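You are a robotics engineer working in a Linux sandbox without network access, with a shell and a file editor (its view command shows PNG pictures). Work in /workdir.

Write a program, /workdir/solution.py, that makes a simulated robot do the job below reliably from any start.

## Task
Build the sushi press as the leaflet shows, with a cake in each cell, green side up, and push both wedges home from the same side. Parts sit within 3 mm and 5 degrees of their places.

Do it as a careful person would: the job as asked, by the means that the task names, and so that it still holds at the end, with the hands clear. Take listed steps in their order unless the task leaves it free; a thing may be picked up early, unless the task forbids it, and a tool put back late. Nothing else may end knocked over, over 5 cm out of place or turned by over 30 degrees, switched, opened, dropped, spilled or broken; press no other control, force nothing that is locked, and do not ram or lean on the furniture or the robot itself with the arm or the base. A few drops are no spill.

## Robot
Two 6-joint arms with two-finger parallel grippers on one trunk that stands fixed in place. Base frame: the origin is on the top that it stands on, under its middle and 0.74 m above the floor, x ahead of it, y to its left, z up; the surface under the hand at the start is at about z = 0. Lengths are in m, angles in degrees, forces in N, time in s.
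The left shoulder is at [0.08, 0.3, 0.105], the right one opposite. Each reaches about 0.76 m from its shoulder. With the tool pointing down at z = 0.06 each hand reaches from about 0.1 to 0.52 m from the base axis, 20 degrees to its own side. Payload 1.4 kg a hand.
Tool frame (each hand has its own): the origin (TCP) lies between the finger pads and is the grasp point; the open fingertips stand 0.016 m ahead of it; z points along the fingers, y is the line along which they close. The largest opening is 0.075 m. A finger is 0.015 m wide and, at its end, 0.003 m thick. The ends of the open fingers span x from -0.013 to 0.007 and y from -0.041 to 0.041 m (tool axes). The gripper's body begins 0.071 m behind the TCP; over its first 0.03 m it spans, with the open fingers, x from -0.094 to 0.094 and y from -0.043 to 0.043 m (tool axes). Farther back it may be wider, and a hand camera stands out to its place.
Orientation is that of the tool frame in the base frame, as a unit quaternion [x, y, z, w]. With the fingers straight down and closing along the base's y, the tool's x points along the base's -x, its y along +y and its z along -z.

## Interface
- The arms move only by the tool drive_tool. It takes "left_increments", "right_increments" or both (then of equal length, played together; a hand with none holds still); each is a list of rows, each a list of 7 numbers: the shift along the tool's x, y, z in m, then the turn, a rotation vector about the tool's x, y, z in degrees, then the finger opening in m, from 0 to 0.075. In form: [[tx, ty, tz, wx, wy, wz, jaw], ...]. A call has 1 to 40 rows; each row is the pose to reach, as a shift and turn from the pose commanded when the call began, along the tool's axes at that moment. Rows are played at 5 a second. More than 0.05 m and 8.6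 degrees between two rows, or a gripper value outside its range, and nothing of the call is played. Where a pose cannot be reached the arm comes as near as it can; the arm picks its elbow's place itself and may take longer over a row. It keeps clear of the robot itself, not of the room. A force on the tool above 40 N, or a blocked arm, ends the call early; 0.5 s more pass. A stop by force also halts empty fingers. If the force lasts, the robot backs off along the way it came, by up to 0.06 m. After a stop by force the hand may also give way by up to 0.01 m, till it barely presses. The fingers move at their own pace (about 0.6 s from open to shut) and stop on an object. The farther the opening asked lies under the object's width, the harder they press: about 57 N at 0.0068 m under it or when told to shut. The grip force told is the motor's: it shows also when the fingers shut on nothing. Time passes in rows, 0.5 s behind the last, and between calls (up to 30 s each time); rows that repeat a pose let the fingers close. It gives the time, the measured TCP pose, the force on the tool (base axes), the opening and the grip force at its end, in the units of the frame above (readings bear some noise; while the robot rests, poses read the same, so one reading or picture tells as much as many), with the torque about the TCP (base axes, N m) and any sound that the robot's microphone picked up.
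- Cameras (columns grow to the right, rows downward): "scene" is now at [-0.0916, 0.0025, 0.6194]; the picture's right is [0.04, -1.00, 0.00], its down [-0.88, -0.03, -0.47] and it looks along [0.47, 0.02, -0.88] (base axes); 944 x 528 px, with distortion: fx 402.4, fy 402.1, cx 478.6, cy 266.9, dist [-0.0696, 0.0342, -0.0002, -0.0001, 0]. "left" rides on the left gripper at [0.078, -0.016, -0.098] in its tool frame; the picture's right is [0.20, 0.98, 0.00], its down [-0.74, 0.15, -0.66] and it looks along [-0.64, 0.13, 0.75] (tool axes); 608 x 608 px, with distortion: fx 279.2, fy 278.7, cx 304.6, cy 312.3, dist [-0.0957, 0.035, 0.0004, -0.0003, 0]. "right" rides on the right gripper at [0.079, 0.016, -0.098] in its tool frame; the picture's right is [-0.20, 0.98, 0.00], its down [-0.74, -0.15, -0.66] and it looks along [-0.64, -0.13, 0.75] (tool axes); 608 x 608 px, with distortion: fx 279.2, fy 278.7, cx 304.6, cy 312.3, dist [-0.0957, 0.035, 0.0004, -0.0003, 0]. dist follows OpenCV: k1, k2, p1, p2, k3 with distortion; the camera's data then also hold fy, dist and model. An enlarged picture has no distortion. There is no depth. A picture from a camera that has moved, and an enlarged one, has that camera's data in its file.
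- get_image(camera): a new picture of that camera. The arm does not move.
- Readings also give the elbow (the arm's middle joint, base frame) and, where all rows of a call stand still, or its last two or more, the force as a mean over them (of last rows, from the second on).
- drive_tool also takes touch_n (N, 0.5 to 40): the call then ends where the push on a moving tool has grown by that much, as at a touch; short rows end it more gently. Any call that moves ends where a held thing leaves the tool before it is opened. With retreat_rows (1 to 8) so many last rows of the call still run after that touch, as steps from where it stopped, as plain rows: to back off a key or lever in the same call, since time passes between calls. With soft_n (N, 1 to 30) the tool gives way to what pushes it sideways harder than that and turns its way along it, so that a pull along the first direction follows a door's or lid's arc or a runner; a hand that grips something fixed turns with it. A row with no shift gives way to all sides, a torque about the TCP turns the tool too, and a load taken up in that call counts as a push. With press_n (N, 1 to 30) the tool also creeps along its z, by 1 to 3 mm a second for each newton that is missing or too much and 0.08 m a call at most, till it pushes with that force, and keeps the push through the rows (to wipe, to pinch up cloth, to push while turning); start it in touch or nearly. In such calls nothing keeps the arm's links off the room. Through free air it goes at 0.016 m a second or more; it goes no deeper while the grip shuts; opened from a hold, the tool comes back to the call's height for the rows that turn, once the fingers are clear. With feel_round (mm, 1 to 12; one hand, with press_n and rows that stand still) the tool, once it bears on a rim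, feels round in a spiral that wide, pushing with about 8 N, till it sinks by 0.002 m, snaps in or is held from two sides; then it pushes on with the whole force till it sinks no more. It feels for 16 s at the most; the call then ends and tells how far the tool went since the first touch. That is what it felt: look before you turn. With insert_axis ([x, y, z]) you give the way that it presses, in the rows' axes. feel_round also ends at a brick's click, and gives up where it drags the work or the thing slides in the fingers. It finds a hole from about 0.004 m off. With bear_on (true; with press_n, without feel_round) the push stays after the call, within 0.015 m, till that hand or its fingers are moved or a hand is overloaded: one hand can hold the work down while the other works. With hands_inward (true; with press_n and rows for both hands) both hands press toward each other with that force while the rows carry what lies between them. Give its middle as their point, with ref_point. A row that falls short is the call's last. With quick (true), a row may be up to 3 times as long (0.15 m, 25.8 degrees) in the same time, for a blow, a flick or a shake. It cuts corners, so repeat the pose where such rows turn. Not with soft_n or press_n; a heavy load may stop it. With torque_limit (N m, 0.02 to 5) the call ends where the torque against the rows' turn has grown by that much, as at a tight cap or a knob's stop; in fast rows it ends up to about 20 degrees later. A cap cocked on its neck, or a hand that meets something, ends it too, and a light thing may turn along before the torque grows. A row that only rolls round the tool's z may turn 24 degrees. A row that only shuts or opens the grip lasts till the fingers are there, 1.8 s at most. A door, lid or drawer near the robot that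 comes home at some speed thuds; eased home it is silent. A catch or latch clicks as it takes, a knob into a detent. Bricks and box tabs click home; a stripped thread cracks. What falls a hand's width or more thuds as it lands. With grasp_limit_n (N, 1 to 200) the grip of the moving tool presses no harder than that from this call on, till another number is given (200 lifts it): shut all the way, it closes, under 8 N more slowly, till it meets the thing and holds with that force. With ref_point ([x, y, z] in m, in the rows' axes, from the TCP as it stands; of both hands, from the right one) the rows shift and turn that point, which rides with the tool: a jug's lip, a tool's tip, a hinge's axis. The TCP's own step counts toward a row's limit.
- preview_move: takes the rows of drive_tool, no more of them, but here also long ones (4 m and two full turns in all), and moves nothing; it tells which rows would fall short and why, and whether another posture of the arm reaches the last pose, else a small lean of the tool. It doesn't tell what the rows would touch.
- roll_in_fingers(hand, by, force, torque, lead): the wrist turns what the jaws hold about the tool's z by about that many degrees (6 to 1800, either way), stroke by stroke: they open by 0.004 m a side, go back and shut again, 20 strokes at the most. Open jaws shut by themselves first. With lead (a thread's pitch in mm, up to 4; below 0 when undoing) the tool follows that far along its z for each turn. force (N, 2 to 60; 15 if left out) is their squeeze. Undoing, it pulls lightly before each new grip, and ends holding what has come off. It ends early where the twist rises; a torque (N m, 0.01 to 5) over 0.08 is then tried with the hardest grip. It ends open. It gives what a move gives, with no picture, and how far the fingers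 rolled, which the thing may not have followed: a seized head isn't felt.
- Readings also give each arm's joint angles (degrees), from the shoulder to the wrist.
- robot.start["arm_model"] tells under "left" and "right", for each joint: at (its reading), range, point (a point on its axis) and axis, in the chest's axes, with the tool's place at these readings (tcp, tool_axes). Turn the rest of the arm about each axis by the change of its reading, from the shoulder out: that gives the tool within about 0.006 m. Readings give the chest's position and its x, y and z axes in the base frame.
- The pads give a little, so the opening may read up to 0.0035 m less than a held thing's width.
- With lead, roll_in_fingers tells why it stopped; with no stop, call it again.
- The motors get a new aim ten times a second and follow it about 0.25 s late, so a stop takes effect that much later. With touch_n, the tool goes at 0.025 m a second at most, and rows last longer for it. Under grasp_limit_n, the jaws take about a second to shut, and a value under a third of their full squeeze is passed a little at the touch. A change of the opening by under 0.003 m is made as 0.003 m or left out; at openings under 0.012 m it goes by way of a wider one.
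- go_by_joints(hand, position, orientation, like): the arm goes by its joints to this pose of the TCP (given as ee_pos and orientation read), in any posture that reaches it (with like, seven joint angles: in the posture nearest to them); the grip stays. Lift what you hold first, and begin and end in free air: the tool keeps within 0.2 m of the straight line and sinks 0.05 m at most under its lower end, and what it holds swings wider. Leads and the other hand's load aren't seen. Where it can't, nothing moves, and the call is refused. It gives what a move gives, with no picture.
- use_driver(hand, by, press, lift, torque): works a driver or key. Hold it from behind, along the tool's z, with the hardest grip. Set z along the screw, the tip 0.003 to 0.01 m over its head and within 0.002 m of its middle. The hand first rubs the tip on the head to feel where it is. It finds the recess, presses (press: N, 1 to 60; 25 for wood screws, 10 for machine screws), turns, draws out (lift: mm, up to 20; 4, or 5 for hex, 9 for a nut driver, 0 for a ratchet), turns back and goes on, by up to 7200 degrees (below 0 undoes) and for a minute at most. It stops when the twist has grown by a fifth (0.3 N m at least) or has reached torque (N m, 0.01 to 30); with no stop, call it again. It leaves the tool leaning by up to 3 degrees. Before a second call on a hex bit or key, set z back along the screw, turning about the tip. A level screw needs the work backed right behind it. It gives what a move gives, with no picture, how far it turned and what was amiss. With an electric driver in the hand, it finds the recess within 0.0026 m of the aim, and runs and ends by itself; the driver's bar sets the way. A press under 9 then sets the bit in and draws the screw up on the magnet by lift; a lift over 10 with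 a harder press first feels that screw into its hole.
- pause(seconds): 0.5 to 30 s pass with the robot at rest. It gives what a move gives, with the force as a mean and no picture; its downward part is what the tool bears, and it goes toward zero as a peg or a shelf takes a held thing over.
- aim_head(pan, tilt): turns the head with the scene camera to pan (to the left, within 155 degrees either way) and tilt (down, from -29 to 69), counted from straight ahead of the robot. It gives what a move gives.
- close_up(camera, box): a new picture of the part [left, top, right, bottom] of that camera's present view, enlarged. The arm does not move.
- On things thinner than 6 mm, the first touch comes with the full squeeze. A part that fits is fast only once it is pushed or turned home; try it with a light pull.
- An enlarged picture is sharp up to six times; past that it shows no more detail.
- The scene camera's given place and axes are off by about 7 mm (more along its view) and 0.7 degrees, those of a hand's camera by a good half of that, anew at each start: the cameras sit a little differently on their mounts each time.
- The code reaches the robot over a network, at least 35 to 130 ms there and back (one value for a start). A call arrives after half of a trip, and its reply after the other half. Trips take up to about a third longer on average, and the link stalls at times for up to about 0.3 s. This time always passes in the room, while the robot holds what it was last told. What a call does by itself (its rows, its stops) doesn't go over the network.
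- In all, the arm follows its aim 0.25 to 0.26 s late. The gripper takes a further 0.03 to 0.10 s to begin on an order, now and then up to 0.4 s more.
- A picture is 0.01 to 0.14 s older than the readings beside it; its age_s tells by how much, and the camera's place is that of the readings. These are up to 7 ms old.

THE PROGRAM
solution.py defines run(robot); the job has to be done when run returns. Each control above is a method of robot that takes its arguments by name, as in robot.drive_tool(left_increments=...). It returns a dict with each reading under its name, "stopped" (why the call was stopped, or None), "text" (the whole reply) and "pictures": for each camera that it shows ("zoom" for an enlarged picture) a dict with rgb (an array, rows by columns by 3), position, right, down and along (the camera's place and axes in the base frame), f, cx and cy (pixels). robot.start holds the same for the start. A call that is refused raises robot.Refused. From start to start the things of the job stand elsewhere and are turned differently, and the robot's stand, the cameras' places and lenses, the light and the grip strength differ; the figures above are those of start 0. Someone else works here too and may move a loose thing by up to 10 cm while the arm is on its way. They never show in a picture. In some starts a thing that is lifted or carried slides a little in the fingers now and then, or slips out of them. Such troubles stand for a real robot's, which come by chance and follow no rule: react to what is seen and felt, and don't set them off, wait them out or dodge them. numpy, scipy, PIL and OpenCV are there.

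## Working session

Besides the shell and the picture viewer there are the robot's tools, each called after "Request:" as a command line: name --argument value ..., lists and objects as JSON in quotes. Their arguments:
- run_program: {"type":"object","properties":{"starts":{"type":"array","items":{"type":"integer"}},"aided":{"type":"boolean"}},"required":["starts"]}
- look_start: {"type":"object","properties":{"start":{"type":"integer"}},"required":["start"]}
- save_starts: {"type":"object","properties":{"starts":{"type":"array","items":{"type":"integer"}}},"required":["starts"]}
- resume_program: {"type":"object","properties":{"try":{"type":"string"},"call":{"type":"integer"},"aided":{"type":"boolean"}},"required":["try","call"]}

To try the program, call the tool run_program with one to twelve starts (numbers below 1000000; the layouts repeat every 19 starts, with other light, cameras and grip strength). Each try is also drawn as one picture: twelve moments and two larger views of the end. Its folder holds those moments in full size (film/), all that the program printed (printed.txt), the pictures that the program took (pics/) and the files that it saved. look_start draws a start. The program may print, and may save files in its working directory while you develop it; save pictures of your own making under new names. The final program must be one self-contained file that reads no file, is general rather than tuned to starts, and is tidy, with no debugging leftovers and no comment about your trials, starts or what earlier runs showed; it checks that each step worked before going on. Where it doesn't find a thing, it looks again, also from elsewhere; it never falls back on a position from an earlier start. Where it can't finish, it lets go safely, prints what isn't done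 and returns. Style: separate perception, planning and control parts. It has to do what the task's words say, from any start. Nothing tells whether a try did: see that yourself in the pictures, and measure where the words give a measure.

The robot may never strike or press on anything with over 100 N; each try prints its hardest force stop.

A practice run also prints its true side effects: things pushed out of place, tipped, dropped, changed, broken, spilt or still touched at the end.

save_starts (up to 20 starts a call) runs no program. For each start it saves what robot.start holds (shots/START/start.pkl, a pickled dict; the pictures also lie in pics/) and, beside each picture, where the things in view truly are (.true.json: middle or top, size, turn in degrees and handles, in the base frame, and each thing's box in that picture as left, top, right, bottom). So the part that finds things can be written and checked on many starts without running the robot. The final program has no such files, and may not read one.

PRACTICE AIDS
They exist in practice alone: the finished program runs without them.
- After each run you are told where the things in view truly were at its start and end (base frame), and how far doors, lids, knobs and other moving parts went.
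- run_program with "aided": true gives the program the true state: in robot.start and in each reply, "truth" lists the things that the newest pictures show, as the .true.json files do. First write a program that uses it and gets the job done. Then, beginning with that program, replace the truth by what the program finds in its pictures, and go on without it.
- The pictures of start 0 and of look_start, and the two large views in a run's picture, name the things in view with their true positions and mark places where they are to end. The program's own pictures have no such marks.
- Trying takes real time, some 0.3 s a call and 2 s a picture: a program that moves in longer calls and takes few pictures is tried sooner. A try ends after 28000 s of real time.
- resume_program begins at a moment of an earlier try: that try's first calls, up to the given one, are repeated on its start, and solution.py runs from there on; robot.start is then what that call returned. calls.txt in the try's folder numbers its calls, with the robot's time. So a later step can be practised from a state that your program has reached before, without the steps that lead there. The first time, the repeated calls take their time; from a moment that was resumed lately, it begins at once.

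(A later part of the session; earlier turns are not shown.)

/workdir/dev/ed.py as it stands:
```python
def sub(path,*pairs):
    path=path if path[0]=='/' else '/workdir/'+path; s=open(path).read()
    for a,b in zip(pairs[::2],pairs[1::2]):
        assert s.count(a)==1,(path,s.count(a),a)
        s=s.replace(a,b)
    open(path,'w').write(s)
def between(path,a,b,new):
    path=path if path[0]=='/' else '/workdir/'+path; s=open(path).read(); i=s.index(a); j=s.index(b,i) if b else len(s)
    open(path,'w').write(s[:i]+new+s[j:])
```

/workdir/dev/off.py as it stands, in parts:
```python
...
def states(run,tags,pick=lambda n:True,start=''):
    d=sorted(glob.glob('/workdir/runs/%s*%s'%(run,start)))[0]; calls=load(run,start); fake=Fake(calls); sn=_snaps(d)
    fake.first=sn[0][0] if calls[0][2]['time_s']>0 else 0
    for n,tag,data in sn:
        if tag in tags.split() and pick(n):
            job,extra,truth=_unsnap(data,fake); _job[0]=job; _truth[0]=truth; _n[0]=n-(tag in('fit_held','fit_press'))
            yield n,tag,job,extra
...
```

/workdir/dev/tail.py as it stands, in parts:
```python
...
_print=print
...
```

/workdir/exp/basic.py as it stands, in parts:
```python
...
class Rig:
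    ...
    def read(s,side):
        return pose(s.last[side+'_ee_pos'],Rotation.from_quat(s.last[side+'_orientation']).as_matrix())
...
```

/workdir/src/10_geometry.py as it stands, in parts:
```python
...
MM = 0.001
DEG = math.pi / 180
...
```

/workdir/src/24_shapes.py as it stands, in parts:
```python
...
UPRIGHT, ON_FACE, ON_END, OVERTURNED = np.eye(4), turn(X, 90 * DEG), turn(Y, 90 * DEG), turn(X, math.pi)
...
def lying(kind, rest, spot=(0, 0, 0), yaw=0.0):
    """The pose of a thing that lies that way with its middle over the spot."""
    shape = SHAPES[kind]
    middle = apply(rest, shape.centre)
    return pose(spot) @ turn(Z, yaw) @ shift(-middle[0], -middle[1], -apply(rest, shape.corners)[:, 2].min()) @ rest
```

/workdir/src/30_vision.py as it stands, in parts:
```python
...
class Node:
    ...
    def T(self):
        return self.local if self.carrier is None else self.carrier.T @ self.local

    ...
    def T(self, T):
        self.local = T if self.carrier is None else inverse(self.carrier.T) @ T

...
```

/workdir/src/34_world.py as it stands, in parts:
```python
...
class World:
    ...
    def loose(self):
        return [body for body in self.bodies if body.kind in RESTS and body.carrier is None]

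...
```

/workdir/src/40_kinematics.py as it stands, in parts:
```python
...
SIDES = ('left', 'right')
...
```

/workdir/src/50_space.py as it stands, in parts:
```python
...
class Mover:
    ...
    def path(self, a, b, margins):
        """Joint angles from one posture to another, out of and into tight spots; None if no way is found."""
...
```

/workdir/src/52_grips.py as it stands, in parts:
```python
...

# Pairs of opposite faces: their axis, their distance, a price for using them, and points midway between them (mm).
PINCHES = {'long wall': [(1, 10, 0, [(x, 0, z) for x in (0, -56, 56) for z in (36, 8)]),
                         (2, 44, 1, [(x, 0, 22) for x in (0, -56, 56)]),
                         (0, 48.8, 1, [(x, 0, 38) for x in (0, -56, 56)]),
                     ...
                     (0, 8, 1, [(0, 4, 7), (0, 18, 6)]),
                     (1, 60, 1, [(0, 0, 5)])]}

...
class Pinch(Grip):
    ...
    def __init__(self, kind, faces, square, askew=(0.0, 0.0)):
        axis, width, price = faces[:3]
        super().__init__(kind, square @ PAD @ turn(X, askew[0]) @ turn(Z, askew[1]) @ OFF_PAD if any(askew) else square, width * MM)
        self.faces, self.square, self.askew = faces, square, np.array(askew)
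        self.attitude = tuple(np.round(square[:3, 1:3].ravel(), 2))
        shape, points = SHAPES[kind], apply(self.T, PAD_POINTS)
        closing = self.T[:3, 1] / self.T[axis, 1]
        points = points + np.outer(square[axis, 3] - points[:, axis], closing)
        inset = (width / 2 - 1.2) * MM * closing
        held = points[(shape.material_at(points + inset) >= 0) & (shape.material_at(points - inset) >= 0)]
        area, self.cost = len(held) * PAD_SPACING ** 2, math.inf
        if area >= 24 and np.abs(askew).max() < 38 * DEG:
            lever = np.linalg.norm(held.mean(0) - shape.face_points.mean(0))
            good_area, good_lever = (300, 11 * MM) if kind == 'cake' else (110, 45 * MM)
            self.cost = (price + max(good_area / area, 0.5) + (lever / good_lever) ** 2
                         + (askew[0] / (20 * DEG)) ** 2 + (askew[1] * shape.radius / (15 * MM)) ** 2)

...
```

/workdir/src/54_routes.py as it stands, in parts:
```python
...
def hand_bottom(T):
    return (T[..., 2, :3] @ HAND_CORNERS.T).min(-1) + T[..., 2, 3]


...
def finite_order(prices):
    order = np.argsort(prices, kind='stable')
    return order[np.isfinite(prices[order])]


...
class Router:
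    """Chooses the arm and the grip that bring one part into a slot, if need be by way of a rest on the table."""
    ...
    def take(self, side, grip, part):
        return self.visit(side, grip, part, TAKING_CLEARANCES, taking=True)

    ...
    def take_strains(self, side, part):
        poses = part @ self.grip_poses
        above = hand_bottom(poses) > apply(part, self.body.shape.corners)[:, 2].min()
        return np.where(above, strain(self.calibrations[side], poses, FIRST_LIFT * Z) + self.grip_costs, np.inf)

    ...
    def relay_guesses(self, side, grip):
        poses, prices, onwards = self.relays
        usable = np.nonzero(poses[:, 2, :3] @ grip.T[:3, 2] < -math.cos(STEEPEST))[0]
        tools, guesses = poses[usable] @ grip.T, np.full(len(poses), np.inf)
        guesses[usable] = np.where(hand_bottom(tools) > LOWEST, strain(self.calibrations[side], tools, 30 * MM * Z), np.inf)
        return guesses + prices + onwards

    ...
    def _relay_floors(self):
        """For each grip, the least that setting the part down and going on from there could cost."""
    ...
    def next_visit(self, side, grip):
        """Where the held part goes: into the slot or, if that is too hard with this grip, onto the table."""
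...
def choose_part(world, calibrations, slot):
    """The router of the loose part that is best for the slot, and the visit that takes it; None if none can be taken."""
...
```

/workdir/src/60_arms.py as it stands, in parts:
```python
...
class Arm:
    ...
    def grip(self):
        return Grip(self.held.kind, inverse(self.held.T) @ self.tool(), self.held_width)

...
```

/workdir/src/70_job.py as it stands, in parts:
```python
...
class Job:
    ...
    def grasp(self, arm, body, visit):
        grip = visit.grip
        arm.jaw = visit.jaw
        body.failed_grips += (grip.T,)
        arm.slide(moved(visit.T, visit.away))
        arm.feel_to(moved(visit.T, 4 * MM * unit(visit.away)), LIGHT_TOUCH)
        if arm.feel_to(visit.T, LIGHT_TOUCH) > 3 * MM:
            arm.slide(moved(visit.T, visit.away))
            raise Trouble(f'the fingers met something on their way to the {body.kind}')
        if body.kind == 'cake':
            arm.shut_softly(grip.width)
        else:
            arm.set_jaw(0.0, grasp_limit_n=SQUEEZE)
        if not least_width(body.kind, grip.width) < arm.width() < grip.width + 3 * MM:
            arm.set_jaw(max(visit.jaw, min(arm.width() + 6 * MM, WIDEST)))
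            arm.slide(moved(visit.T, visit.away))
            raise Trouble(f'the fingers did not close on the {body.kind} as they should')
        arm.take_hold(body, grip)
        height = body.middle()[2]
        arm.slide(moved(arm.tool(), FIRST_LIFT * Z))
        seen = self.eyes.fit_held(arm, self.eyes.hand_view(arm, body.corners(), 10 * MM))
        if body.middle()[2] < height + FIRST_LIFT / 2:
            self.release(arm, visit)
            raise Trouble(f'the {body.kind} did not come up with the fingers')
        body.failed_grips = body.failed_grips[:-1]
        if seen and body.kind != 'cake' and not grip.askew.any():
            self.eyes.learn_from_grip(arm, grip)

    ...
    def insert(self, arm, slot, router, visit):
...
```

```bash
cd /workdir && cat > dev/q2.py <<'EOF'
exec(open('/workdir/dev/off.py').read())
for n,tag,job,extra in states('035','pick',lambda n:n in(393,),'start10'):
    w=job.world; slot=extra[0]; b=min([b for b in w.loose() if b.kind=='wedge'],key=lambda b:b.T[0,3]); r=Router(w,job.calibrations,b,slot)
    poses,prices,onw=r.relays
    for a in np.unique(poses[:,2].round(4),axis=0):
        m=(poses[:,2].round(4)==a).all(1); _print(a,'min price+onward %.1f'%(prices+onw)[m].min(),'onward %.1f'%onw[m].min())
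    fl=r._relay_floors(); H=lying('wedge',ON_FACE)
    for side in SIDES:
        rough=r.take_strains(side,b.T)
        for i in finite_order(rough+fl)[:4]:
            g=r.grips[i]; t=r.take(side,g,b.T); _print(side,'w%.0f'%(g.width/MM),g.T[:3,2],'rough %.1f floor %.1f'%(rough[i],fl[i]),'take',t and round(t.cost,1),'guess %.1f'%r.relay_guesses(side,g).min())
    for i,g in enumerate(r.grips):
        A,B=b.T@g.T,H@g.T
        if -A[2,2]>.46 and -B[2,2]>.46 and g.T[2,1]>.9 and g.T[2,0]**2<.1: _print('w%.0f'%(g.width/MM),g.T[:3,2],'cost %.1f bottoms %.1f %.1f'%(g.cost,hand_bottom(A)/MM,hand_bottom(B)/MM),'strain',[round(r.take_strains(s,b.T)[i],1) for s in SIDES])
EOF
python3 dev/q2.py
```

```text
[-1.  0.  0.  0.] min price+onward 40.4 onward 36.1
[-0.  0. -1.  0.] min price+onward 40.7 onward 36.3
[0. 0. 1. 0.] min price+onward 6.1 onward 1.6
[0. 1. 0. 0.] min price+onward 31.2 onward 26.1
[1. 0. 0. 0.] min price+onward 40.4 onward 36.1
left w20 [1. 0. 0.] rough 0.8 floor 40.4 take 0.4 guess 40.5
left w20 [1. 0. 0.] rough 0.9 floor 40.4 take 0.4 guess 40.4
left w20 [ 1.  -0.3  0. ] rough 0.9 floor 40.4 take 1.0 guess 40.9
left w20 [1.  0.3 0. ] rough 1.0 floor 40.4 take 1.0 guess 40.6
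right w20 [1. 0. 0.] rough 0.8 floor 40.4 take 0.4 guess 40.4
right w20 [ 1.  -0.3  0. ] rough 0.9 floor 40.4 take None guess 40.5
right w20 [1.  0.3 0. ] rough 1.0 floor 40.4 take 1.0 guess 40.5
right w20 [1.  0.3 0. ] rough 1.0 floor 40.4 take 1.0 guess 40.6
w20 [ 0.5 -0.9  0. ] cost 1.0 bottoms -37.5 8.2 strain [np.float64(inf), np.float64(inf)]
w20 [ 0.5 -0.9  0. ] cost 0.8 bottoms -39.0 5.7 strain [np.float64(inf), np.float64(inf)]
w20 [ 0.5 -0.9  0. ] cost 0.7 bottoms -40.5 3.1 strain [np.float64(inf), np.float64(inf)]
w20 [ 0.5 -0.9  0. ] cost 0.6 bottoms -42.0 0.5 strain [np.float64(inf), np.float64(inf)]
w20 [ 0.5 -0.9  0. ] cost 0.6 bottoms -43.5 -2.1 strain [np.float64(inf), np.float64(inf)]
w20 [ 0.7 -0.7  0. ] cost 1.2 bottoms 3.0 -12.7 strain [np.float64(inf), np.float64(inf)]
w20 [ 0.7 -0.7  0. ] cost 0.8 bottoms 0.9 -14.8 strain [np.float64(inf), np.float64(inf)]
w20 [ 0.7 -0.7  0. ] cost 0.7 bottoms -1.2 -16.9 strain [np.float64(inf), np.float64(inf)]
w20 [ 0.7 -0.7  0. ] cost 0.6 bottoms -3.4 -19.1 strain [np.float64(inf), np.float64(inf)]
w20 [ 0.7 -0.7  0. ] cost 0.6 bottoms -5.5 -21.2 strain [np.float64(inf), np.float64(inf)]
w20 [ 0.9 -0.5  0. ] cost 1.2 bottoms 4.2 -41.8 strain [np.float64(inf), np.float64(inf)]
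w20 [ 0.9 -0.5  0. ] cost 0.9 bottoms 1.6 -43.3 strain [np.float64(3.1), np.float64(inf)]
w20 [ 0.9 -0.5  0. ] cost 0.7 bottoms -1.0 -44.8 strain [np.float64(inf), np.float64(inf)]
w20 [ 0.9 -0.5  0. ] cost 0.6 bottoms -3.6 -46.3 strain [np.float64(inf), np.float64(inf)]
w20 [ 0.9 -0.5  0. ] cost 0.6 bottoms -6.2 -47.8 strain [np.float64(inf), np.float64(inf)]
```

```bash
cd /workdir && cat > /tmp/e.py <<'EOF'
import sys; sys.path.insert(0,'dev')
from ed import *
sub('src/52_grips.py',
'''# Pairs of opposite faces: their axis, their distance, a price for using them, and points midway between them (mm).
''','''# Pairs of opposite faces: their axis, their distance, a price for using them, and points midway between them (mm).
TAPERED = [(2, 11.5, 1.5, [(0, 12, 5.75)]), (2, 10.7, 1.5, [(0, 20, 5.35)])]
''',
'''                     (1, 60, 1, [(0, 0, 5)])]}''','''                     (1, 60, 1, [(0, 0, 5)])] + TAPERED}''',
'''        self.attitude = tuple(''','''        self.flush = not any(askew) and faces not in TAPERED
        self.attitude = tuple(''')
sub('src/70_job.py',"not grip.askew.any():","grip.flush:")
EOF
python3 /tmp/e.py; cat > dev/q2.py <<'EOF'
exec(open('/workdir/dev/off.py').read())
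def desc(T): return 'up=%s at %s yaw %.0f'%(np.round(T[2,:3],1),T[:3,3]/MM,math.atan2(T[1,0],T[0,0])/DEG)
for n,tag,job,extra in states('035','pick',lambda n:n in(369,),'start10'):
    w=job.world; slot=extra[0]
    for step in range(5):
        t=time.time(); r,v=choose_part(w,job.calibrations,slot); b=r.body
        p=r.next_visit(v.side,v.grip); _print(desc(p.part),'%.0fs'%(time.time()-t))
        if p.drop is not None: break
        b.T=p.part; b.rested+=(b.T,)
EOF
python3 dev/q2.py
```

```text
   1  780 #369 PICK left wedge right w12 tilt 16 cam-high jaw 16 g3.2 c2.9 drop None at [ 520.5 -288.7   21.8] 
   2  780 #369 PUT right w12 tilt 15 cam-high jaw 28 g3.2 c0.7 drop None at [201.4 -78.   22. ]
up=[-1.  0.  0.] at [195.  -72.3   6.9] yaw -90 1s
   3  780 #369 PICK left wedge right w20 tilt 15 cam-high jaw 38 g1.2 c0.0 drop None at [170.4 -82.2  22. ] 
   3  780 #369 PUT right w20 tilt 15 cam-high jaw 36 g1.2 c0.0 drop None at [182.7 -60.9  22. ]
up=[-1.  0.  0.] at [203.6 -77.2   6.9] yaw -150 2s
   5  780 #369 PICK left wedge right w12 tilt 45 cam-low jaw 30 g3.5 c1.8 drop None at [209.8 -99.4  19.3] 
   5  780 #369 PUT right w12 tilt 45 cam-high jaw 28 g3.5 c0.0 drop None at [162.5 -95.   52.3]
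up=[0. 1. 0.] at [151.4 -87.2  30. ] yaw 120 2s
   7  780 #369 PICK left wedge left w8 tilt 60 cam-low jaw 26 g2.6 c0.9 drop None at [167.9 -77.6  57.3] 
   7  780 #369 PUT left w8 tilt 30 cam-high jaw 24 g2.6 c0.6 drop None at [208.6  -8.6  19.1]
up=[0. 0. 1.] at [195.  -32.2   0. ] yaw -30 2s
   7  780 #369 PICK left wedge right w14 tilt 15 cam-low jaw 32 g0.7 c0.2 drop None at [ 403.1 -386.4   29.6] 
   7  780 #369 PUT right w14 tilt 15 cam-low jaw 24 g0.7 c0.2 drop 0.0035 at [335.1 -15.1 132.2]
up=[ 0. -0.  1.] at [359.4 -14.9 110. ] yaw -90 0s
```

```bash
cd /workdir && cat mk.sh && ./mk.sh src/*.py dev/tail.py && wc -l solution.py src/*.py && cat dev/resume.txt; cat dev/patch.py | head -20; ls runs | tail -8
```

```text
#!/bin/bash
cat "$@" > /workdir/solution.py
  3045 solution.py
    96 src/10_geometry.py
   131 src/20_solids.py
    43 src/22_robot_shapes.py
   113 src/24_shapes.py
   432 src/30_vision.py
   234 src/32_search.py
   120 src/34_world.py
   137 src/40_kinematics.py
   195 src/50_space.py
   101 src/52_grips.py
   331 src/54_routes.py
   178 src/60_arms.py
   316 src/62_eyes.py
   460 src/70_job.py
  5932 total
/workdir/runs/029_start1 157
for s,t in zip(job.world.slots,leaflet_slots()):
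    b,v=s.body,s.visit; s.__dict__.update(t.__dict__); s.body=b; s.visit=v
034_start1
034_start2
034_start3
034_start4
035_start0
035_start10
035_start7
035_start8
```

```bash
cd /workdir && cat src/70_job.py
```

```text
# ======================================================================================
# Control: the job
# ======================================================================================
FOLDED = np.array([0, 0, 0, 70, 0, 0]) * DEG
GROPING = (0, 0, 2.5, -2.5, 5, -5)
MOVES_PER_SLOT, PUSHES = 20, 4


class Job:
    """Builds the press slot by slot, and looks after each step whether it worked."""

    def __init__(self, robot):
        self.rig, self.world = Rig(robot), World()
        self.arms = {side: Arm(self.rig, side) for side in SIDES}
        self.calibrations = {side: arm.calibration for side, arm in self.arms.items()}
        self.eyes = Eyes(self.rig, self.arms, self.world)

    # ---------------------------------------------------------------- getting about
    def mover(self, arm):
        others = [node for other in self.arms.values() if other is not arm for node in other.nodes()]
        return arm.mover(Space(self.world.obstacles(without=arm.held) + others))

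    def travel(self, arm, q):
        margins = (10 * MM, 5 * MM) if arm.calibrated else (24 * MM, 14 * MM)
        path = self.mover(arm).path(arm.q, q, margins)
        if path is None:
            raise Trouble(f'no free way for the {arm.side} arm')
        arm.follow(path)

    def park(self, arm):
        if travel(arm.q, PARKED[arm.side]) > 30 * MM:
            self.travel(arm, PARKED[arm.side])

    def use(self, side):
        """Gets the other arm out of the way and this one ready."""
        arm = self.arms[side]
        for other in self.arms.values():
            if other is not arm:
                self.park(other)
        if not arm.calibrated:
            self.calibrate(arm)
        return arm

    def calibrate(self, arm):
        """Looks at the press from postures that tell most about where the arm truly is."""
        base, good = self.world.base, 0
        arm.set_jaw(WIDEST)
        postures = self.mover(arm).viewpoints(base.T[:3, 3] + 0.04 * Z, (0.2, 0.32), [], 60)
        for _ in range(min(10, len(postures))):
            gains = [np.linalg.slogdet(arm.calibration.expected_camera(q)[1])[1] - 2 * travel(arm.q, q) for q in postures]
            self.travel(arm, postures.pop(int(np.argmax(gains))))
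            if self.eyes.check_press():
                arm.calibration.doubt(1.0 * bool(good))
                raise Trouble('the press has been moved')
            view = self.eyes.hand_view(arm, base.corners() if good > 1 else None, 10 * MM)
            good += self.eyes.fit_press(arm, [view])
            if good == 5:
                arm.calibrated = True
                return
        arm.calibration.doubt(1.0 * bool(good))
        raise Trouble(f'the {arm.side} camera does not make out the press')

    # ---------------------------------------------------------------- finding things
    def prepare(self):
        for arm in self.arms.values():
            arm.follow([arm.q, FOLDED, PARKED[arm.side]])
        pan = self.rig.readings['head pan, tilt'][0]
        for change in (0, 15, -15, 35, -35):
            self.eyes.aim_head(pan + change)
            wide = self.eyes.find_base()
            if wide:
                self.sweep(self.eyes.survey(wide))
                return
        raise Trouble('the base of the press is not to be seen')

    def sweep(self, wide, needed=None):
        """Searches with the hands' cameras for missing parts where the scene camera could not see; for a needed kind, everywhere."""
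        grid = np.stack(np.meshgrid(*[np.arange(*span, 0.02) for span in self.world.zone()], [0.02], indexing='ij'), -1)[:, :, 0]
        spots = grid.reshape(-1, 3)
        weights = np.where(wide.inside(wide.project(spots), 10) & wide.unhidden(spots, self.world.bodies), 1.0, 8.0)
        weights[(spots[:, 0] < 0.04) | ~in_sight(spots.mean(0) + 100 * Z, spots, self.world.obstacles()[1:], 0.0)] = 0.0
        if self.world.lost_at is not None:
            weights *= 1 + 30 * (np.linalg.norm((spots - self.world.lost_at)[:, :2], axis=1) < 0.06)
        for _ in range(14):
            urgent = needed and self.lacks(needed)
            if not self.world.missing(RESTS) or self.holder() or not (urgent or (weights > 1).sum() > 12):
                return
            target = spots[(ndimage.gaussian_filter(weights.reshape(grid.shape[:2]), 3).ravel() * (weights > 0)).argmax()]
            weights[np.linalg.norm(spots - target, axis=1) < 0.05] = 0.0
            arm = self.use('left' if target[1] > 0 else 'right')
            if self.turn_camera_to(arm, target):
                view = self.eyes.search_missing(arm)
                near = np.linalg.norm(spots - arm.camera.T[:3, 3], axis=1) < 0.42
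                weights[near & view.inside(view.project(spots), 50) & view.unhidden(spots, self.world.bodies)] = 0.0

    def lacks(self, kind):
        """Whether no part of that kind is known to lie about, or one of them has been lost."""
        lost = self.world.lost_at is not None and self.world.missing([kind])
        return bool(lost) or not any(body.kind == kind for body in self.world.loose())

    def turn_camera_to(self, arm, target, without=None):
        """Takes the hand to a new place from which its camera sees a point; False if there is none."""
        self.back_off(arm)
        arm.set_jaw(WIDEST)
        postures = self.mover(arm).viewpoints(target, (0.17, 0.3), self.world.obstacles(without)[1:], 12)
        postures = [q for q in postures if travel(arm.q, q) > 60 * MM]
        if postures:
            self.travel(arm, min(postures, key=lambda q: travel(arm.q, q)))
        return bool(postures)

    # ---------------------------------------------------------------- taking a part
    def pick(self, slot):
        choice = choose_part(self.world, self.calibrations, slot)
        if choice is None:
            raise Trouble(f'no {slot.kind} can be taken')
        router, visit = choice
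        arm, body = self.use(visit.side), router.body
        self.hover(arm, visit.T, visit)
        if not self.eyes.fit_loose(arm, body):
            self.eyes.find_again(arm, body)
            return
        if slot.has_taken(self.world.base, body):
            self.world.seat(slot, body)
            slot.visit = visit
            return
        planned, visit = visit, router.take(arm.side, visit.grip, body.T)
        if visit is None or np.greater(distance(visit.T, planned.T), (9 * MM, 12 * DEG)).any():
            return
        self.grasp(arm, body, visit)

    def back_off(self, arm):
        way = self.mover(arm).way_out(arm.q, 20 * MM)
        if way:
            arm.follow(way)

    def grasp(self, arm, body, visit):
        grip = visit.grip
        arm.jaw = visit.jaw
        body.failed_grips += (grip.T,)
        arm.slide(moved(visit.T, visit.away))
        arm.feel_to(moved(visit.T, 4 * MM * unit(visit.away)), LIGHT_TOUCH)
        if arm.feel_to(visit.T, LIGHT_TOUCH) > 3 * MM:
            arm.slide(moved(visit.T, visit.away))
            raise Trouble(f'the fingers met something on their way to the {body.kind}')
        if body.kind == 'cake':
            arm.shut_softly(grip.width)
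        else:
            arm.set_jaw(0.0, grasp_limit_n=SQUEEZE)
        if not least_width(body.kind, grip.width) < arm.width() < grip.width + 3 * MM:
            arm.set_jaw(max(visit.jaw, min(arm.width() + 6 * MM, WIDEST)))
            arm.slide(moved(visit.T, visit.away))
            raise Trouble(f'the fingers did not close on the {body.kind} as they should')
        arm.take_hold(body, grip)
        height = body.middle()[2]
        arm.slide(moved(arm.tool(), FIRST_LIFT * Z))
        seen = self.eyes.fit_held(arm, self.eyes.hand_view(arm, body.corners(), 10 * MM))
        if body.middle()[2] < height + FIRST_LIFT / 2:
            self.release(arm, visit)
            raise Trouble(f'the {body.kind} did not come up with the fingers')
        body.failed_grips = body.failed_grips[:-1]
        if seen and body.kind != 'cake' and grip.flush:
            self.eyes.learn_from_grip(arm, grip)

    # ---------------------------------------------------------------- putting it down
    def put(self, arm, slot):
        self.eyes.check_press()
        router = Router(self.world, self.calibrations, arm.held, slot)
        visit = router.next_visit(arm.side, arm.grip())
        if visit is None:
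            raise Trouble(f'no place for the {arm.held.kind} as it is held')
        if visit.drop is None:
            self.set_down(arm, visit)
        else:
            self.insert(arm, slot, router, visit)

    def carry_to(self, arm, part):
        self.travel(arm, arm.calibration.joints(part @ arm.grip().T))

    def look_at_held(self, arm, *points):
        """Fits the held part anew and gives the hand's view, which also shows the points."""
        view = self.eyes.hand_view(arm, np.vstack([arm.held.corners(), *points]), 15 * MM)
        self.eyes.fit_held(arm, view)
        return view

    def release(self, arm, visit):
        arm.let_go(visit.jaw)
        if arm.slide(moved(arm.tool(), visit.away)):
            raise Trouble('the opened hand is caught')

    def set_down(self, arm, visit):
        body = arm.held
        self.carry_to(arm, moved(visit.part, 25 * MM * Z))
        self.look_at_held(arm)
        arm.slide(moved(visit.part, 12 * MM * Z) @ arm.grip().T)
        arm.feel_to(moved(visit.part, -3 * MM * Z) @ arm.grip().T, LIGHT_TOUCH)
        self.release(arm, visit)
        body.T = self.world.ground().resting_prior(body, 1, 1).mean
        body.rested += (body.T,)

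    def insert(self, arm, slot, router, visit):
        body, base, slot.visit = arm.held, self.world.base, visit
        home = inverse(base.T) @ moved(visit.part, -visit.drop * router.way)

        def part_at(out):
            return base.T @ moved(home, out * slot.way)
        self.carry_to(arm, part_at(slot.clear))
        self.align(arm, part_at(slot.clear), part_at(0))
        visit = router.seat(arm.side, arm.grip())
        if visit is None or distance(visit.part, part_at(0))[1] > 1:
            return
        mouth = slot.entry + 5 * MM
        if slot.clear > mouth + 10 * MM:
            arm.feel_to(part_at(mouth) @ arm.grip().T, LIGHT_TOUCH)
            self.align(arm, part_at(mouth), part_at(0))
        for attempt, aside in enumerate(GROPING[:1] if body.kind == 'cake' else GROPING):
            unsure = aside * (0.6 if body.kind == 'wedge' else 1) * MM * unit(np.cross(arm.tool()[:3, 1], router.way))
            if attempt:
                arm.slide(part_at(mouth) @ arm.grip().T)
                if self.eyes.check_press():
                    break
                self.align(arm, moved(part_at(mouth), unsure), part_at(0))
            if body.kind == 'wedge':
                entered = self.thread(arm, moved(part_at(slot.entry - 8 * MM), unsure), part_at(visit.drop))
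            elif body.kind == 'cake':
                entered = all(self.lower_cake(arm, part_at(out)) for out in (slot.entry - 4.5 * MM, visit.drop))
            else:
                entered = self.lower(arm, moved(part_at(visit.drop), unsure), not visit.drop)
                # A part that jams well inside is let go there: drawn back, it could lift the press.
                entered |= body.T[2, 3] < part_at(slot.entry - 12 * MM)[2, 3]
            if entered:
                self.release(arm, visit)
                self.world.seat(slot, body)
                slot.visit = visit
                self.confirm(arm, slot)
                return
            print(f'The {slot.name} stuck short of its place.')
        arm.slide(moved(arm.tool(), (part_at(slot.clear) - body.T)[:3, 3]))

    def lower(self, arm, part, to_rest):
        """Lowers the held part to a pose, and a little beyond if it is to come to rest there; False if it sticks."""
        beyond = 1.5 * MM * to_rest
        force = LIGHT_TOUCH if arm.held.kind in ('cake', 'lid') else FIRM_TOUCH
        arm.feel_to(moved(part, -beyond * Z) @ arm.grip().T, force)
        return arm.held.T[2, 3] - part[2, 3] < 2.5 * MM

    def thread(self, arm, begun, home):
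        """Puts a wedge's tip into its post and pushes it on; False if the tip missed. The light press yields to a miss unfelt."""
        arm.feel_to(begun @ arm.grip().T, LIGHT_TOUCH)
        seen = self.eyes.fit_pushed_press(arm, self.look_at_held(arm, apply(home, arm.held.shape.corners)))
        if not seen or (inverse(arm.held.T) @ begun)[1, 3] > 4.5 * MM:
            return False
        arm.feel_to(home @ arm.grip().T, LIGHT_TOUCH)
        return True

    def lower_cake(self, arm, part):
        """Lowers a cake to a pose; False if it met something. It then turns in the light grip, mostly unfelt."""
        reached, before = self.lower(arm, part, False), arm.held.corners()
        self.look_at_held(arm)
        return reached and np.linalg.norm(arm.held.corners() - before, axis=1).max() < 3.5 * MM

    def align(self, arm, part, home):
        """Brings the held part to a pose by the press, as the hand's camera sees them both."""
        corners = arm.held.shape.corners
        for _ in range(4):
            view = self.look_at_held(arm, apply(home, corners))
            if not self.eyes.fit_press(arm, [view]) and not self.eyes.fit_press(arm, [self.eyes.hand_view(arm)]):
                arm.calibration.doubt(0.15)
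                raise Trouble('the press does not show where it should')
            if arm.held.kind == 'bar':
                self.eyes.fit_bar_ends(arm)
            error = np.linalg.norm(arm.held.corners() - apply(part, corners), axis=1).max()
            if error > 0.6 * MM and 1.5 * MM < arm.feel_to(part @ arm.grip().T, FIRM_TOUCH) < 4 * MM:
                arm.feel_to(part @ arm.grip().T, FIRM_TOUCH)
            if error < 2.5 * MM:
                return

    def inspect(self, arm, slot, from_here):
        """Fits a part that was let go in its slot, if need be also from elsewhere; False if it doesn't show."""
        body, seen = slot.body, False
        for attempt in range(not from_here, 3):
            self.world.seat(slot, body)
            if not attempt or self.turn_camera_to(arm, body.middle() + body.shape.centre[2] * Z, body):
                seen = self.eyes.fit_seated(arm, slot, slot.visit.drop or 0.0)
            if seen and (attempt or slot.has_taken(self.world.base, body)):
                break
        return seen

    def confirm(self, arm, slot, from_here=True):
        """Looks whether the part has gone into its place; if not, it counts as loose again."""
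        body, seen = slot.body, self.inspect(arm, slot, from_here)
        if seen and slot.has_taken(self.world.base, body):
            if body.kind != 'wedge':
                self.world.seat(slot, body)
            return True
        print(f'The {slot.name} does not sit in its place.')
        slot.body = None
        body.ride_on(None)
        if not seen:
            self.world.forget(body)
        return False

    # ---------------------------------------------------------------- the wedges
    def drive_home(self, slot):
        """Looks at a wedge in its post and pushes it to its depth; True if it was there already."""
        base, further, visit = self.world.base, 0.0, wedge_squeeze(self.world, self.calibrations, slot)
        arm = self.use(visit.side)
        self.hover(arm, visit.T, visit)
        for push in range(PUSHES):
            if not self.confirm(arm, slot):
                return False
            if slot.holds(base, slot.body):
                return push == 0
            depth = slot.offset(base, slot.body)[0][1]
            further -= np.clip(depth / 2, -1 * MM, 1 * MM) * bool(push)
            if depth > PLAY['wedge'][0][1] * MM:
                self.draw_back(self.use(slot.visit.side), slot)
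            visit = wedge_squeeze(self.world, self.calibrations, slot, further)
            arm = self.use(visit.side)
            self.squeeze_in(arm, slot, visit)
        self.confirm(arm, slot)
        return False

    def squeeze_in(self, arm, slot, visit):
        behind = min(0.0, slot.offset(self.world.base, slot.body)[0][1] + 9 * MM) * visit.part[:3, 1]
        self.hover(arm, moved(visit.T, behind), visit)
        self.eyes.fit_press(arm, [self.eyes.hand_view(arm, slot.body.corners(), 60 * MM)], without=slot.body)
        if arm.feel_to(moved(visit.T, behind), LIGHT_TOUCH) < 4 * MM:
            arm.slide(visit.T)
            for jaw in visit.grip.width + np.array([12, 8, 4, 0]) * MM:
                arm.set_jaw(jaw, grasp_limit_n=GENTLE_SQUEEZE)
            arm.set_jaw(visit.jaw)
        arm.slide(moved(arm.tool(), visit.away))
        self.eyes.check_press()

    def draw_back(self, arm, slot):
        """Takes a wedge that has gone too deep by the head again, and leaves it short of its place."""
        body, visit = slot.body, slot.visit
        taking, way = body.T @ shift(y=-3 * MM) @ visit.grip.T, slot.offset(self.world.base, body)[0][1] + slot.drops[0]
        self.hover(arm, taking, visit)
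        arm.feel_to(taking, LIGHT_TOUCH)
        arm.set_jaw(0.0, grasp_limit_n=GENTLE_SQUEEZE)
        if abs(arm.width() - visit.grip.width) < 2 * MM:
            arm.slide(moved(arm.tool(), -way * body.T[:3, 1]))
            body.T = body.T @ shift(y=-way)
        arm.set_jaw(visit.jaw)
        arm.slide(moved(arm.tool(), visit.away))

    def hover(self, arm, T, visit):
        """Brings the hand, opened as for the visit, to where it would set out for a pose."""
        if abs(arm.jaw - visit.jaw) > 1 * MM:
            self.back_off(arm)
            arm.set_jaw(visit.jaw)
        if distance(arm.tool(), moved(T, visit.away))[0] > 20 * MM or distance(arm.tool(), T)[1] > 10 * DEG:
            self.travel(arm, arm.calibration.joints(moved(T, visit.away)))
        else:
            arm.slide(moved(T, visit.away))

    # ---------------------------------------------------------------- the whole
    def holder(self):
        return next((arm for arm in self.arms.values() if arm.held), None)

    def recover(self, slot):
        """Finds out anew where things are after something went wrong."""
        for arm in self.arms.values():
            if arm.has_lost_hold():
                body = arm.part_with()
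                self.back_off(arm)
                arm.set_jaw(WIDEST)
                self.eyes.find_again(arm, body)
        for arm in self.arms.values():
            self.park(arm)
        wide = self.eyes.survey()
        if self.holder() or self.reclaim(slot):
            return
        self.sweep(wide, slot.kind)
        if self.lacks(slot.kind):
            raise Trouble(f'a {slot.kind} is not to be found')

    def reclaim(self, slot):
        """Looks whether a part that was lost or doubted at its slot lies in it after all."""
        world = self.world
        there = [body for body in world.loose() if body.kind == slot.kind and slot.is_near(world.base, body.middle(), 15 * MM)]
        fallen = world.missing([slot.kind]) and world.lost_at is not None and slot.is_near(world.base, world.lost_at, 0.1)
        if not slot.visit or not (there or fallen):
            return False
        arm = self.use(slot.visit.side)
        if not there:
            there = [Body(slot.kind, slot.poses(world.base)[0])]
            world.bodies += there
        world.seat(slot, there[0])
        return self.confirm(arm, slot, from_here=False)

    def fill(self, slot):
        troubled = False
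        for _ in range(MOVES_PER_SLOT):
            try:
                if troubled or (not self.holder() and self.lacks(slot.kind)):
                    self.recover(slot)
                troubled = False
                if self.holder():
                    self.put(self.holder(), slot)
                elif not slot.body:
                    self.pick(slot)
            except Trouble as trouble:
                print(f'{slot.name}: {trouble}.')
                troubled = True
            if slot.body:
                self.world.lost_at = None
                return True
        return False

    def build(self):
        """Fills the slots in their order. Work on one wedge can loosen the other, so they are seen to in turn."""
        self.prepare()
        wedges = [slot for slot in self.world.slots if slot.kind == 'wedge']
        for round_ in range(1, 2 * PUSHES):
            if not all(slot.body or self.fill(slot) for slot in self.world.slots):
                return
            try:
                if self.drive_home(wedges[round_ % 2]) and round_ > 1 and not self.world.unfinished():
                    return
            except Trouble as trouble:
                print(f'Pushing a wedge home: {trouble}.')

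    def unload(self, arm):
        """Lays the held part on the table or, if no place is found there, on whatever is under it."""
        slot = next(slot for slot in self.world.slots if slot.kind == arm.held.kind)
        router = Router(self.world, self.calibrations, arm.held, slot)
        visit = router.relay(arm.side, arm.grip())[1] or router.lay_aside(arm.side, arm.grip())
        if visit:
            self.set_down(arm, visit)
        else:
            arm.feel_to(moved(arm.tool(), -arm.held.corners()[:, 2].min() * Z), LIGHT_TOUCH)
            arm.let_go(min(arm.width() + 10 * MM, WIDEST))

    def leave(self):
        """Empties both hands and takes them clear."""
        for arm in sorted(self.arms.values(), key=lambda arm: arm.held is None):
            for _ in range(3):
                try:
                    if arm.has_lost_hold():
                        arm.part_with()
                    if arm.held:
                        self.unload(arm)
                    self.park(arm)
                    break
                except Trouble as trouble:
                    print(f'Clearing the {arm.side} hand: {trouble}.')


def run(robot):
    job = Job(robot)
    try:
        job.build()
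    except Trouble as trouble:
        print(f'Giving up: {trouble}.')
    job.leave()
    undone = [slot.name for slot in job.world.unfinished()]
    print('Not in place: ' + ', '.join(undone) + '.' if undone else 'The press is built.')
```

Request:
run_program --starts '[0,1,2,10]' --aided true

```text
start 0: the program ran to its end; ended at 994 s after 512 calls; force stops 0; side effects: none; picture: runs/036_start0/film.png
truly, at the start (base frame, m): sushi press base middle [0.328, 0.007, 0.07], turned -85.0 degrees; long mould wall middle [0.208, 0.323, 0.03], turned -89.0 degrees; thick end wall middle [0.151, 0.34, 0.005], turned -98.0 degrees; thin divider middle [0.366, 0.355, 0.027], turned 1.0 degrees; long mould wall middle [0.266, 0.324, 0.03], turned -89.0 degrees; thick end wall middle [0.505, 0.342, 0.019], turned 73.0 degrees; thin divider middle [0.367, 0.295, 0.027], turned 1.0 degrees; knotweed sushi cake middle [0.211, -0.082, 0.015], turned -108.0 degrees; knotweed sushi cake middle [0.177, -0.329, 0.023], turned -164.0 degrees; knotweed sushi cake middle [0.228, -0.48, 0.015], turned 92.0 degrees; pressing lid middle [0.301, -0.252, 0.027], turned -92.0 degrees; cross bar middle [0.318, -0.399, 0.015], turned -2.0 degrees; wedge middle [0.438, -0.075, 0.01], turned 171.0 degrees; wedge middle [0.232, -0.2, 0.018], turned 128.0 degrees; sushi cake board middle [0.322, -0.291, 0.004], turned -92.0 degrees; sushi mould board middle [0.308, 0.325, 0.008], turned -89.0 degrees
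truly, at the end (base frame, m): sushi press base middle [0.328, 0.007, 0.07], turned -85.0 degrees; long mould wall middle [0.361, 0.01, 0.044], turned 95.0 degrees; thick end wall middle [0.335, -0.079, 0.047], turned -175.0 degrees; thin divider middle [0.33, -0.021, 0.047], turned 5.0 degrees; long mould wall middle [0.295, 0.004, 0.044], turned 95.0 degrees; thick end wall middle [0.321, 0.093, 0.047], turned 5.0 degrees; thin divider middle [0.326, 0.034, 0.047], turned 5.0 degrees; pressing lid middle [0.328, 0.007, 0.077], turned -85.0 degrees; cross bar middle [0.328, 0.008, 0.103], turned 95.0 degrees; wedge middle [0.421, -0.126, 0.01], turned 173.0 degrees; wedge middle [0.231, -0.2, 0.018], turned 131.0 degrees; sushi press leaflet middle [0.588, 0.028, 0.133], turned -90.0 degrees; blue tea bowl middle [-0.023, -0.72, 0.023], turned -90.0 degrees; blue tea bowl middle [0.073, -0.688, 0.023], turned -90.0 degrees; sushi cake board middle [0.322, -0.291, 0.004], turned -92.0 degrees; side-handled teapot middle [0.028, -0.803, 0.031], turned -90.0 degrees
right cake: the fingers met something on their way to the cake.
lid: the lid has slipped from the fingers.
left wedge: no free way for the left arm.
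left wedge: no free way for the left arm.
left wedge: no free way for the left arm.
left wedge: no free way for the left arm.
left wedge: no free way for the left arm.
left wedge: no free way for the left arm.
left wedge: no free way for the left arm.
left wedge: no free way for the left arm.
left wedge: no free way for the left arm.
left wedge: no free way for the left arm.
left wedge: no free way for the left arm.
left wedge: no free way for the left arm.
left wedge: no free way for the left arm.
left wedge: no free way for the left arm.
left wedge: no free way for the left arm.
left wedge: no free way for the left arm.
left wedge: no free way for the left arm.
left wedge: no free way for the left arm.
left wedge: no free way for the left arm.
Clearing the left hand: no free way for the left arm.
Clearing the left hand: no free way for the left arm.
Clearing the left hand: no free way for the left arm.
Not in place: left wedge, right wedge.
JUDGE FAIL left wedge [ 263.   85. -110.] t0; right wedge [  19.   85. -110.] t0 wedges 85.3 85.3

start 1: the program ran to its end; ended at 1035 s after 545 calls; force stops 0; side effects: none; picture: runs/036_start1/film.png
truly, at the start (base frame, m): sushi press base middle [0.325, 0.01, 0.07], turned -90.0 degrees; long mould wall middle [0.22, 0.307, 0.03], turned -92.0 degrees; thick end wall middle [0.415, 0.505, 0.019], turned -35.0 degrees; thin divider middle [0.38, 0.331, 0.027], turned -2.0 degrees; long mould wall middle [0.278, 0.305, 0.03], turned -92.0 degrees; thick end wall middle [0.479, 0.363, 0.024], turned 174.0 degrees; thin divider middle [0.377, 0.271, 0.027], turned -2.0 degrees; knotweed sushi cake middle [0.215, 0.049, 0.015], turned 142.0 degrees; knotweed sushi cake middle [0.088, -0.145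, 0.015], turned -53.0 degrees; knotweed sushi cake middle [0.239, -0.373, 0.023], turned -69.0 degrees; pressing lid middle [0.317, -0.224, 0.027], turned 51.0 degrees; cross bar middle [0.206, -0.491, 0.007], turned -162.0 degrees; wedge middle [0.463, -0.3, 0.018], turned -38.0 degrees; wedge middle [0.431, -0.103, 0.01], turned 165.0 degrees; sushi mould board middle [0.32, 0.303, 0.008], turned -92.0 degrees; sushi cake board middle [0.315, -0.292, 0.004], turned -90.0 degrees
truly, at the end (base frame, m): sushi press base middle [0.325, 0.01, 0.07], turned -90.0 degrees; long mould wall middle [0.292, 0.01, 0.044], turned 90.0 degrees; thick end wall middle [0.325, 0.096, 0.047], turned -180.0 degrees; thin divider middle [0.325, 0.038, 0.047], turned 0.0 degrees; long mould wall middle [0.358, 0.01, 0.044], turned 90.0 degrees; thick end wall middle [0.325, -0.076, 0.047], turned -180.0 degrees; thin divider middle [0.325, -0.019, 0.047], turned 0.0 degrees; knotweed sushi cake middle [0.326, 0.065, 0.043], turned -90.0 degrees; knotweed sushi cake middle [0.323, 0.01, 0.043], turned -90.0 degrees; pressing lid middle [0.326, 0.01, 0.077], turned 90.0 degrees; cross bar middle [0.325, 0.01, 0.103], turned -90.0 degrees; wedge middle [0.32, -0.112, 0.12], turned -90.0 degrees; wedge middle [0.32, 0.132, 0.12], turned -90.0 degrees; blue tea bowl middle [-0.023, -0.72, 0.023], turned -90.0 degrees; blue tea bowl middle [0.073, -0.688, 0.023], turned -90.0 degrees; side-handled teapot middle [0.028, -0.803, 0.031], turned -90.0 degrees
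The press is built.
JUDGE OK wedges -0.8 -0.8

start 2: the program ran to its end; ended at 1181 s after 613 calls; force stops 0; side effects: none; picture: runs/036_start2/film.png
truly, at the start (base frame, m): sushi press base middle [0.325, -0.09, 0.07], turned -90.0 degrees; long mould wall middle [0.215, 0.212, 0.03], turned -90.0 degrees; thick end wall middle [0.504, 0.234, 0.019], turned -97.0 degrees; thin divider middle [0.373, 0.242, 0.027], turned 0.0 degrees; long mould wall middle [0.273, 0.212, 0.03], turned -90.0 degrees; thick end wall middle [0.197, 0.008, 0.019], turned -36.0 degrees; thin divider middle [0.373, 0.182, 0.027], turned 0.0 degrees; knotweed sushi cake middle [0.289, -0.479, 0.023], turned 139.0 degrees; knotweed sushi cake middle [0.383, -0.279, 0.023], turned 102.0 degrees; knotweed sushi cake middle [0.207, -0.242, 0.022], turned 70.0 degrees; pressing lid middle [0.296, -0.338, 0.027], turned -90.0 degrees; cross bar middle [0.182, -0.615, 0.007], turned -163.0 degrees; wedge middle [0.212, -0.128, 0.01], turned 8.0 degrees; wedge middle [0.365, -0.48, 0.018], turned 94.0 degrees; sushi cake board middle [0.319, -0.376, 0.004], turned -90.0 degrees; sushi mould board middle [0.315, 0.212, 0.008], turned -90.0 degrees
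truly, at the end (base frame, m): sushi press base middle [0.325, -0.09, 0.07], turned -90.0 degrees; long mould wall middle [0.292, -0.091, 0.044], turned -90.0 degrees; thick end wall middle [0.324, -0.004, 0.047], turned -180.0 degrees; thin divider middle [0.325, -0.118, 0.047], turned 0.0 degrees; long mould wall middle [0.358, -0.091, 0.044], turned -90.0 degrees; thick end wall middle [0.324, -0.176, 0.047], turned -180.0 degrees; thin divider middle [0.325, -0.062, 0.047], turned 0.0 degrees; pressing lid middle [0.325, -0.091, 0.077], turned -90.0 degrees; cross bar middle [0.325, -0.09, 0.103], turned 90.0 degrees; wedge middle [0.321, -0.212, 0.12], turned -90.0 degrees; wedge middle [0.32, 0.032, 0.12], turned -89.0 degrees; blue tea bowl middle [0.073, -0.788, 0.023], turned -90.0 degrees; side-handled teapot middle [0.028, -0.903, 0.031], turned -90.0 degrees; sushi cake board middle [0.319, -0.376, 0.004], turned -90.0 degrees
right cake: the cake did not come up with the fingers.
The right wedge stuck short of its place.
The press is built.
JUDGE OK wedges -0.8 0.2

start 10: the program ran to its end; ended at 1181 s after 621 calls; force stops 0; side effects: none; picture: runs/036_start10/film.png
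truly, at the start (base frame, m): sushi press base middle [0.375, -0.14, 0.07], turned -90.0 degrees; long mould wall middle [0.265, 0.162, 0.03], turned -90.0 degrees; thick end wall middle [0.346, 0.386, 0.019], turned -3.0 degrees; thin divider middle [0.423, 0.192, 0.027], turned 0.0 degrees; long mould wall middle [0.323, 0.162, 0.03], turned -90.0 degrees; thick end wall middle [0.238, 0.159, 0.027], turned 95.0 degrees; thin divider middle [0.423, 0.132, 0.027], turned 0.0 degrees; knotweed sushi cake middle [0.221, -0.068, 0.015], turned 37.0 degrees; knotweed sushi cake middle [0.207, -0.251, 0.015], turned 107.0 degrees; knotweed sushi cake middle [0.074, -0.467, 0.015], turned 22.0 degrees; pressing lid middle [0.343, -0.404, 0.027], turned -90.0 degrees; cross bar middle [0.48, -0.62, 0.007], turned -145.0 degrees; wedge middle [0.43, -0.395, 0.018], turned -105.0 degrees; wedge middle [0.53, -0.299, 0.007], turned -83.0 degrees; sushi mould board middle [0.365, 0.162, 0.008], turned -90.0 degrees; sushi cake board middle [0.365, -0.442, 0.004], turned -90.0 degrees
truly, at the end (base frame, m): sushi press base middle [0.375, -0.14, 0.07], turned -90.0 degrees; long mould wall middle [0.342, -0.141, 0.044], turned -90.0 degrees; thick end wall middle [0.376, -0.054, 0.047], turned 0.0 degrees; thin divider middle [0.376, -0.113, 0.047], turned 0.0 degrees; long mould wall middle [0.408, -0.14, 0.044], turned -90.0 degrees; thick end wall middle [0.376, -0.226, 0.047], turned 0.0 degrees; thin divider middle [0.376, -0.169, 0.047], turned 0.0 degrees; pressing lid middle [0.376, -0.14, 0.077], turned -90.0 degrees; cross bar middle [0.375, -0.141, 0.103], turned -90.0 degrees; wedge middle [0.371, -0.018, 0.12], turned -90.0 degrees; wedge middle [0.37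, -0.262, 0.12], turned -90.0 degrees; blue tea bowl middle [0.027, -0.87, 0.023], turned -90.0 degrees; blue tea bowl middle [0.123, -0.838, 0.023], turned -90.0 degrees; sushi cake board middle [0.365, -0.442, 0.004], turned -90.0 degrees
middle cake: the fingers did not close on the cake as they should.
The press is built.
JUDGE OK wedges 0.2 -0.8
```

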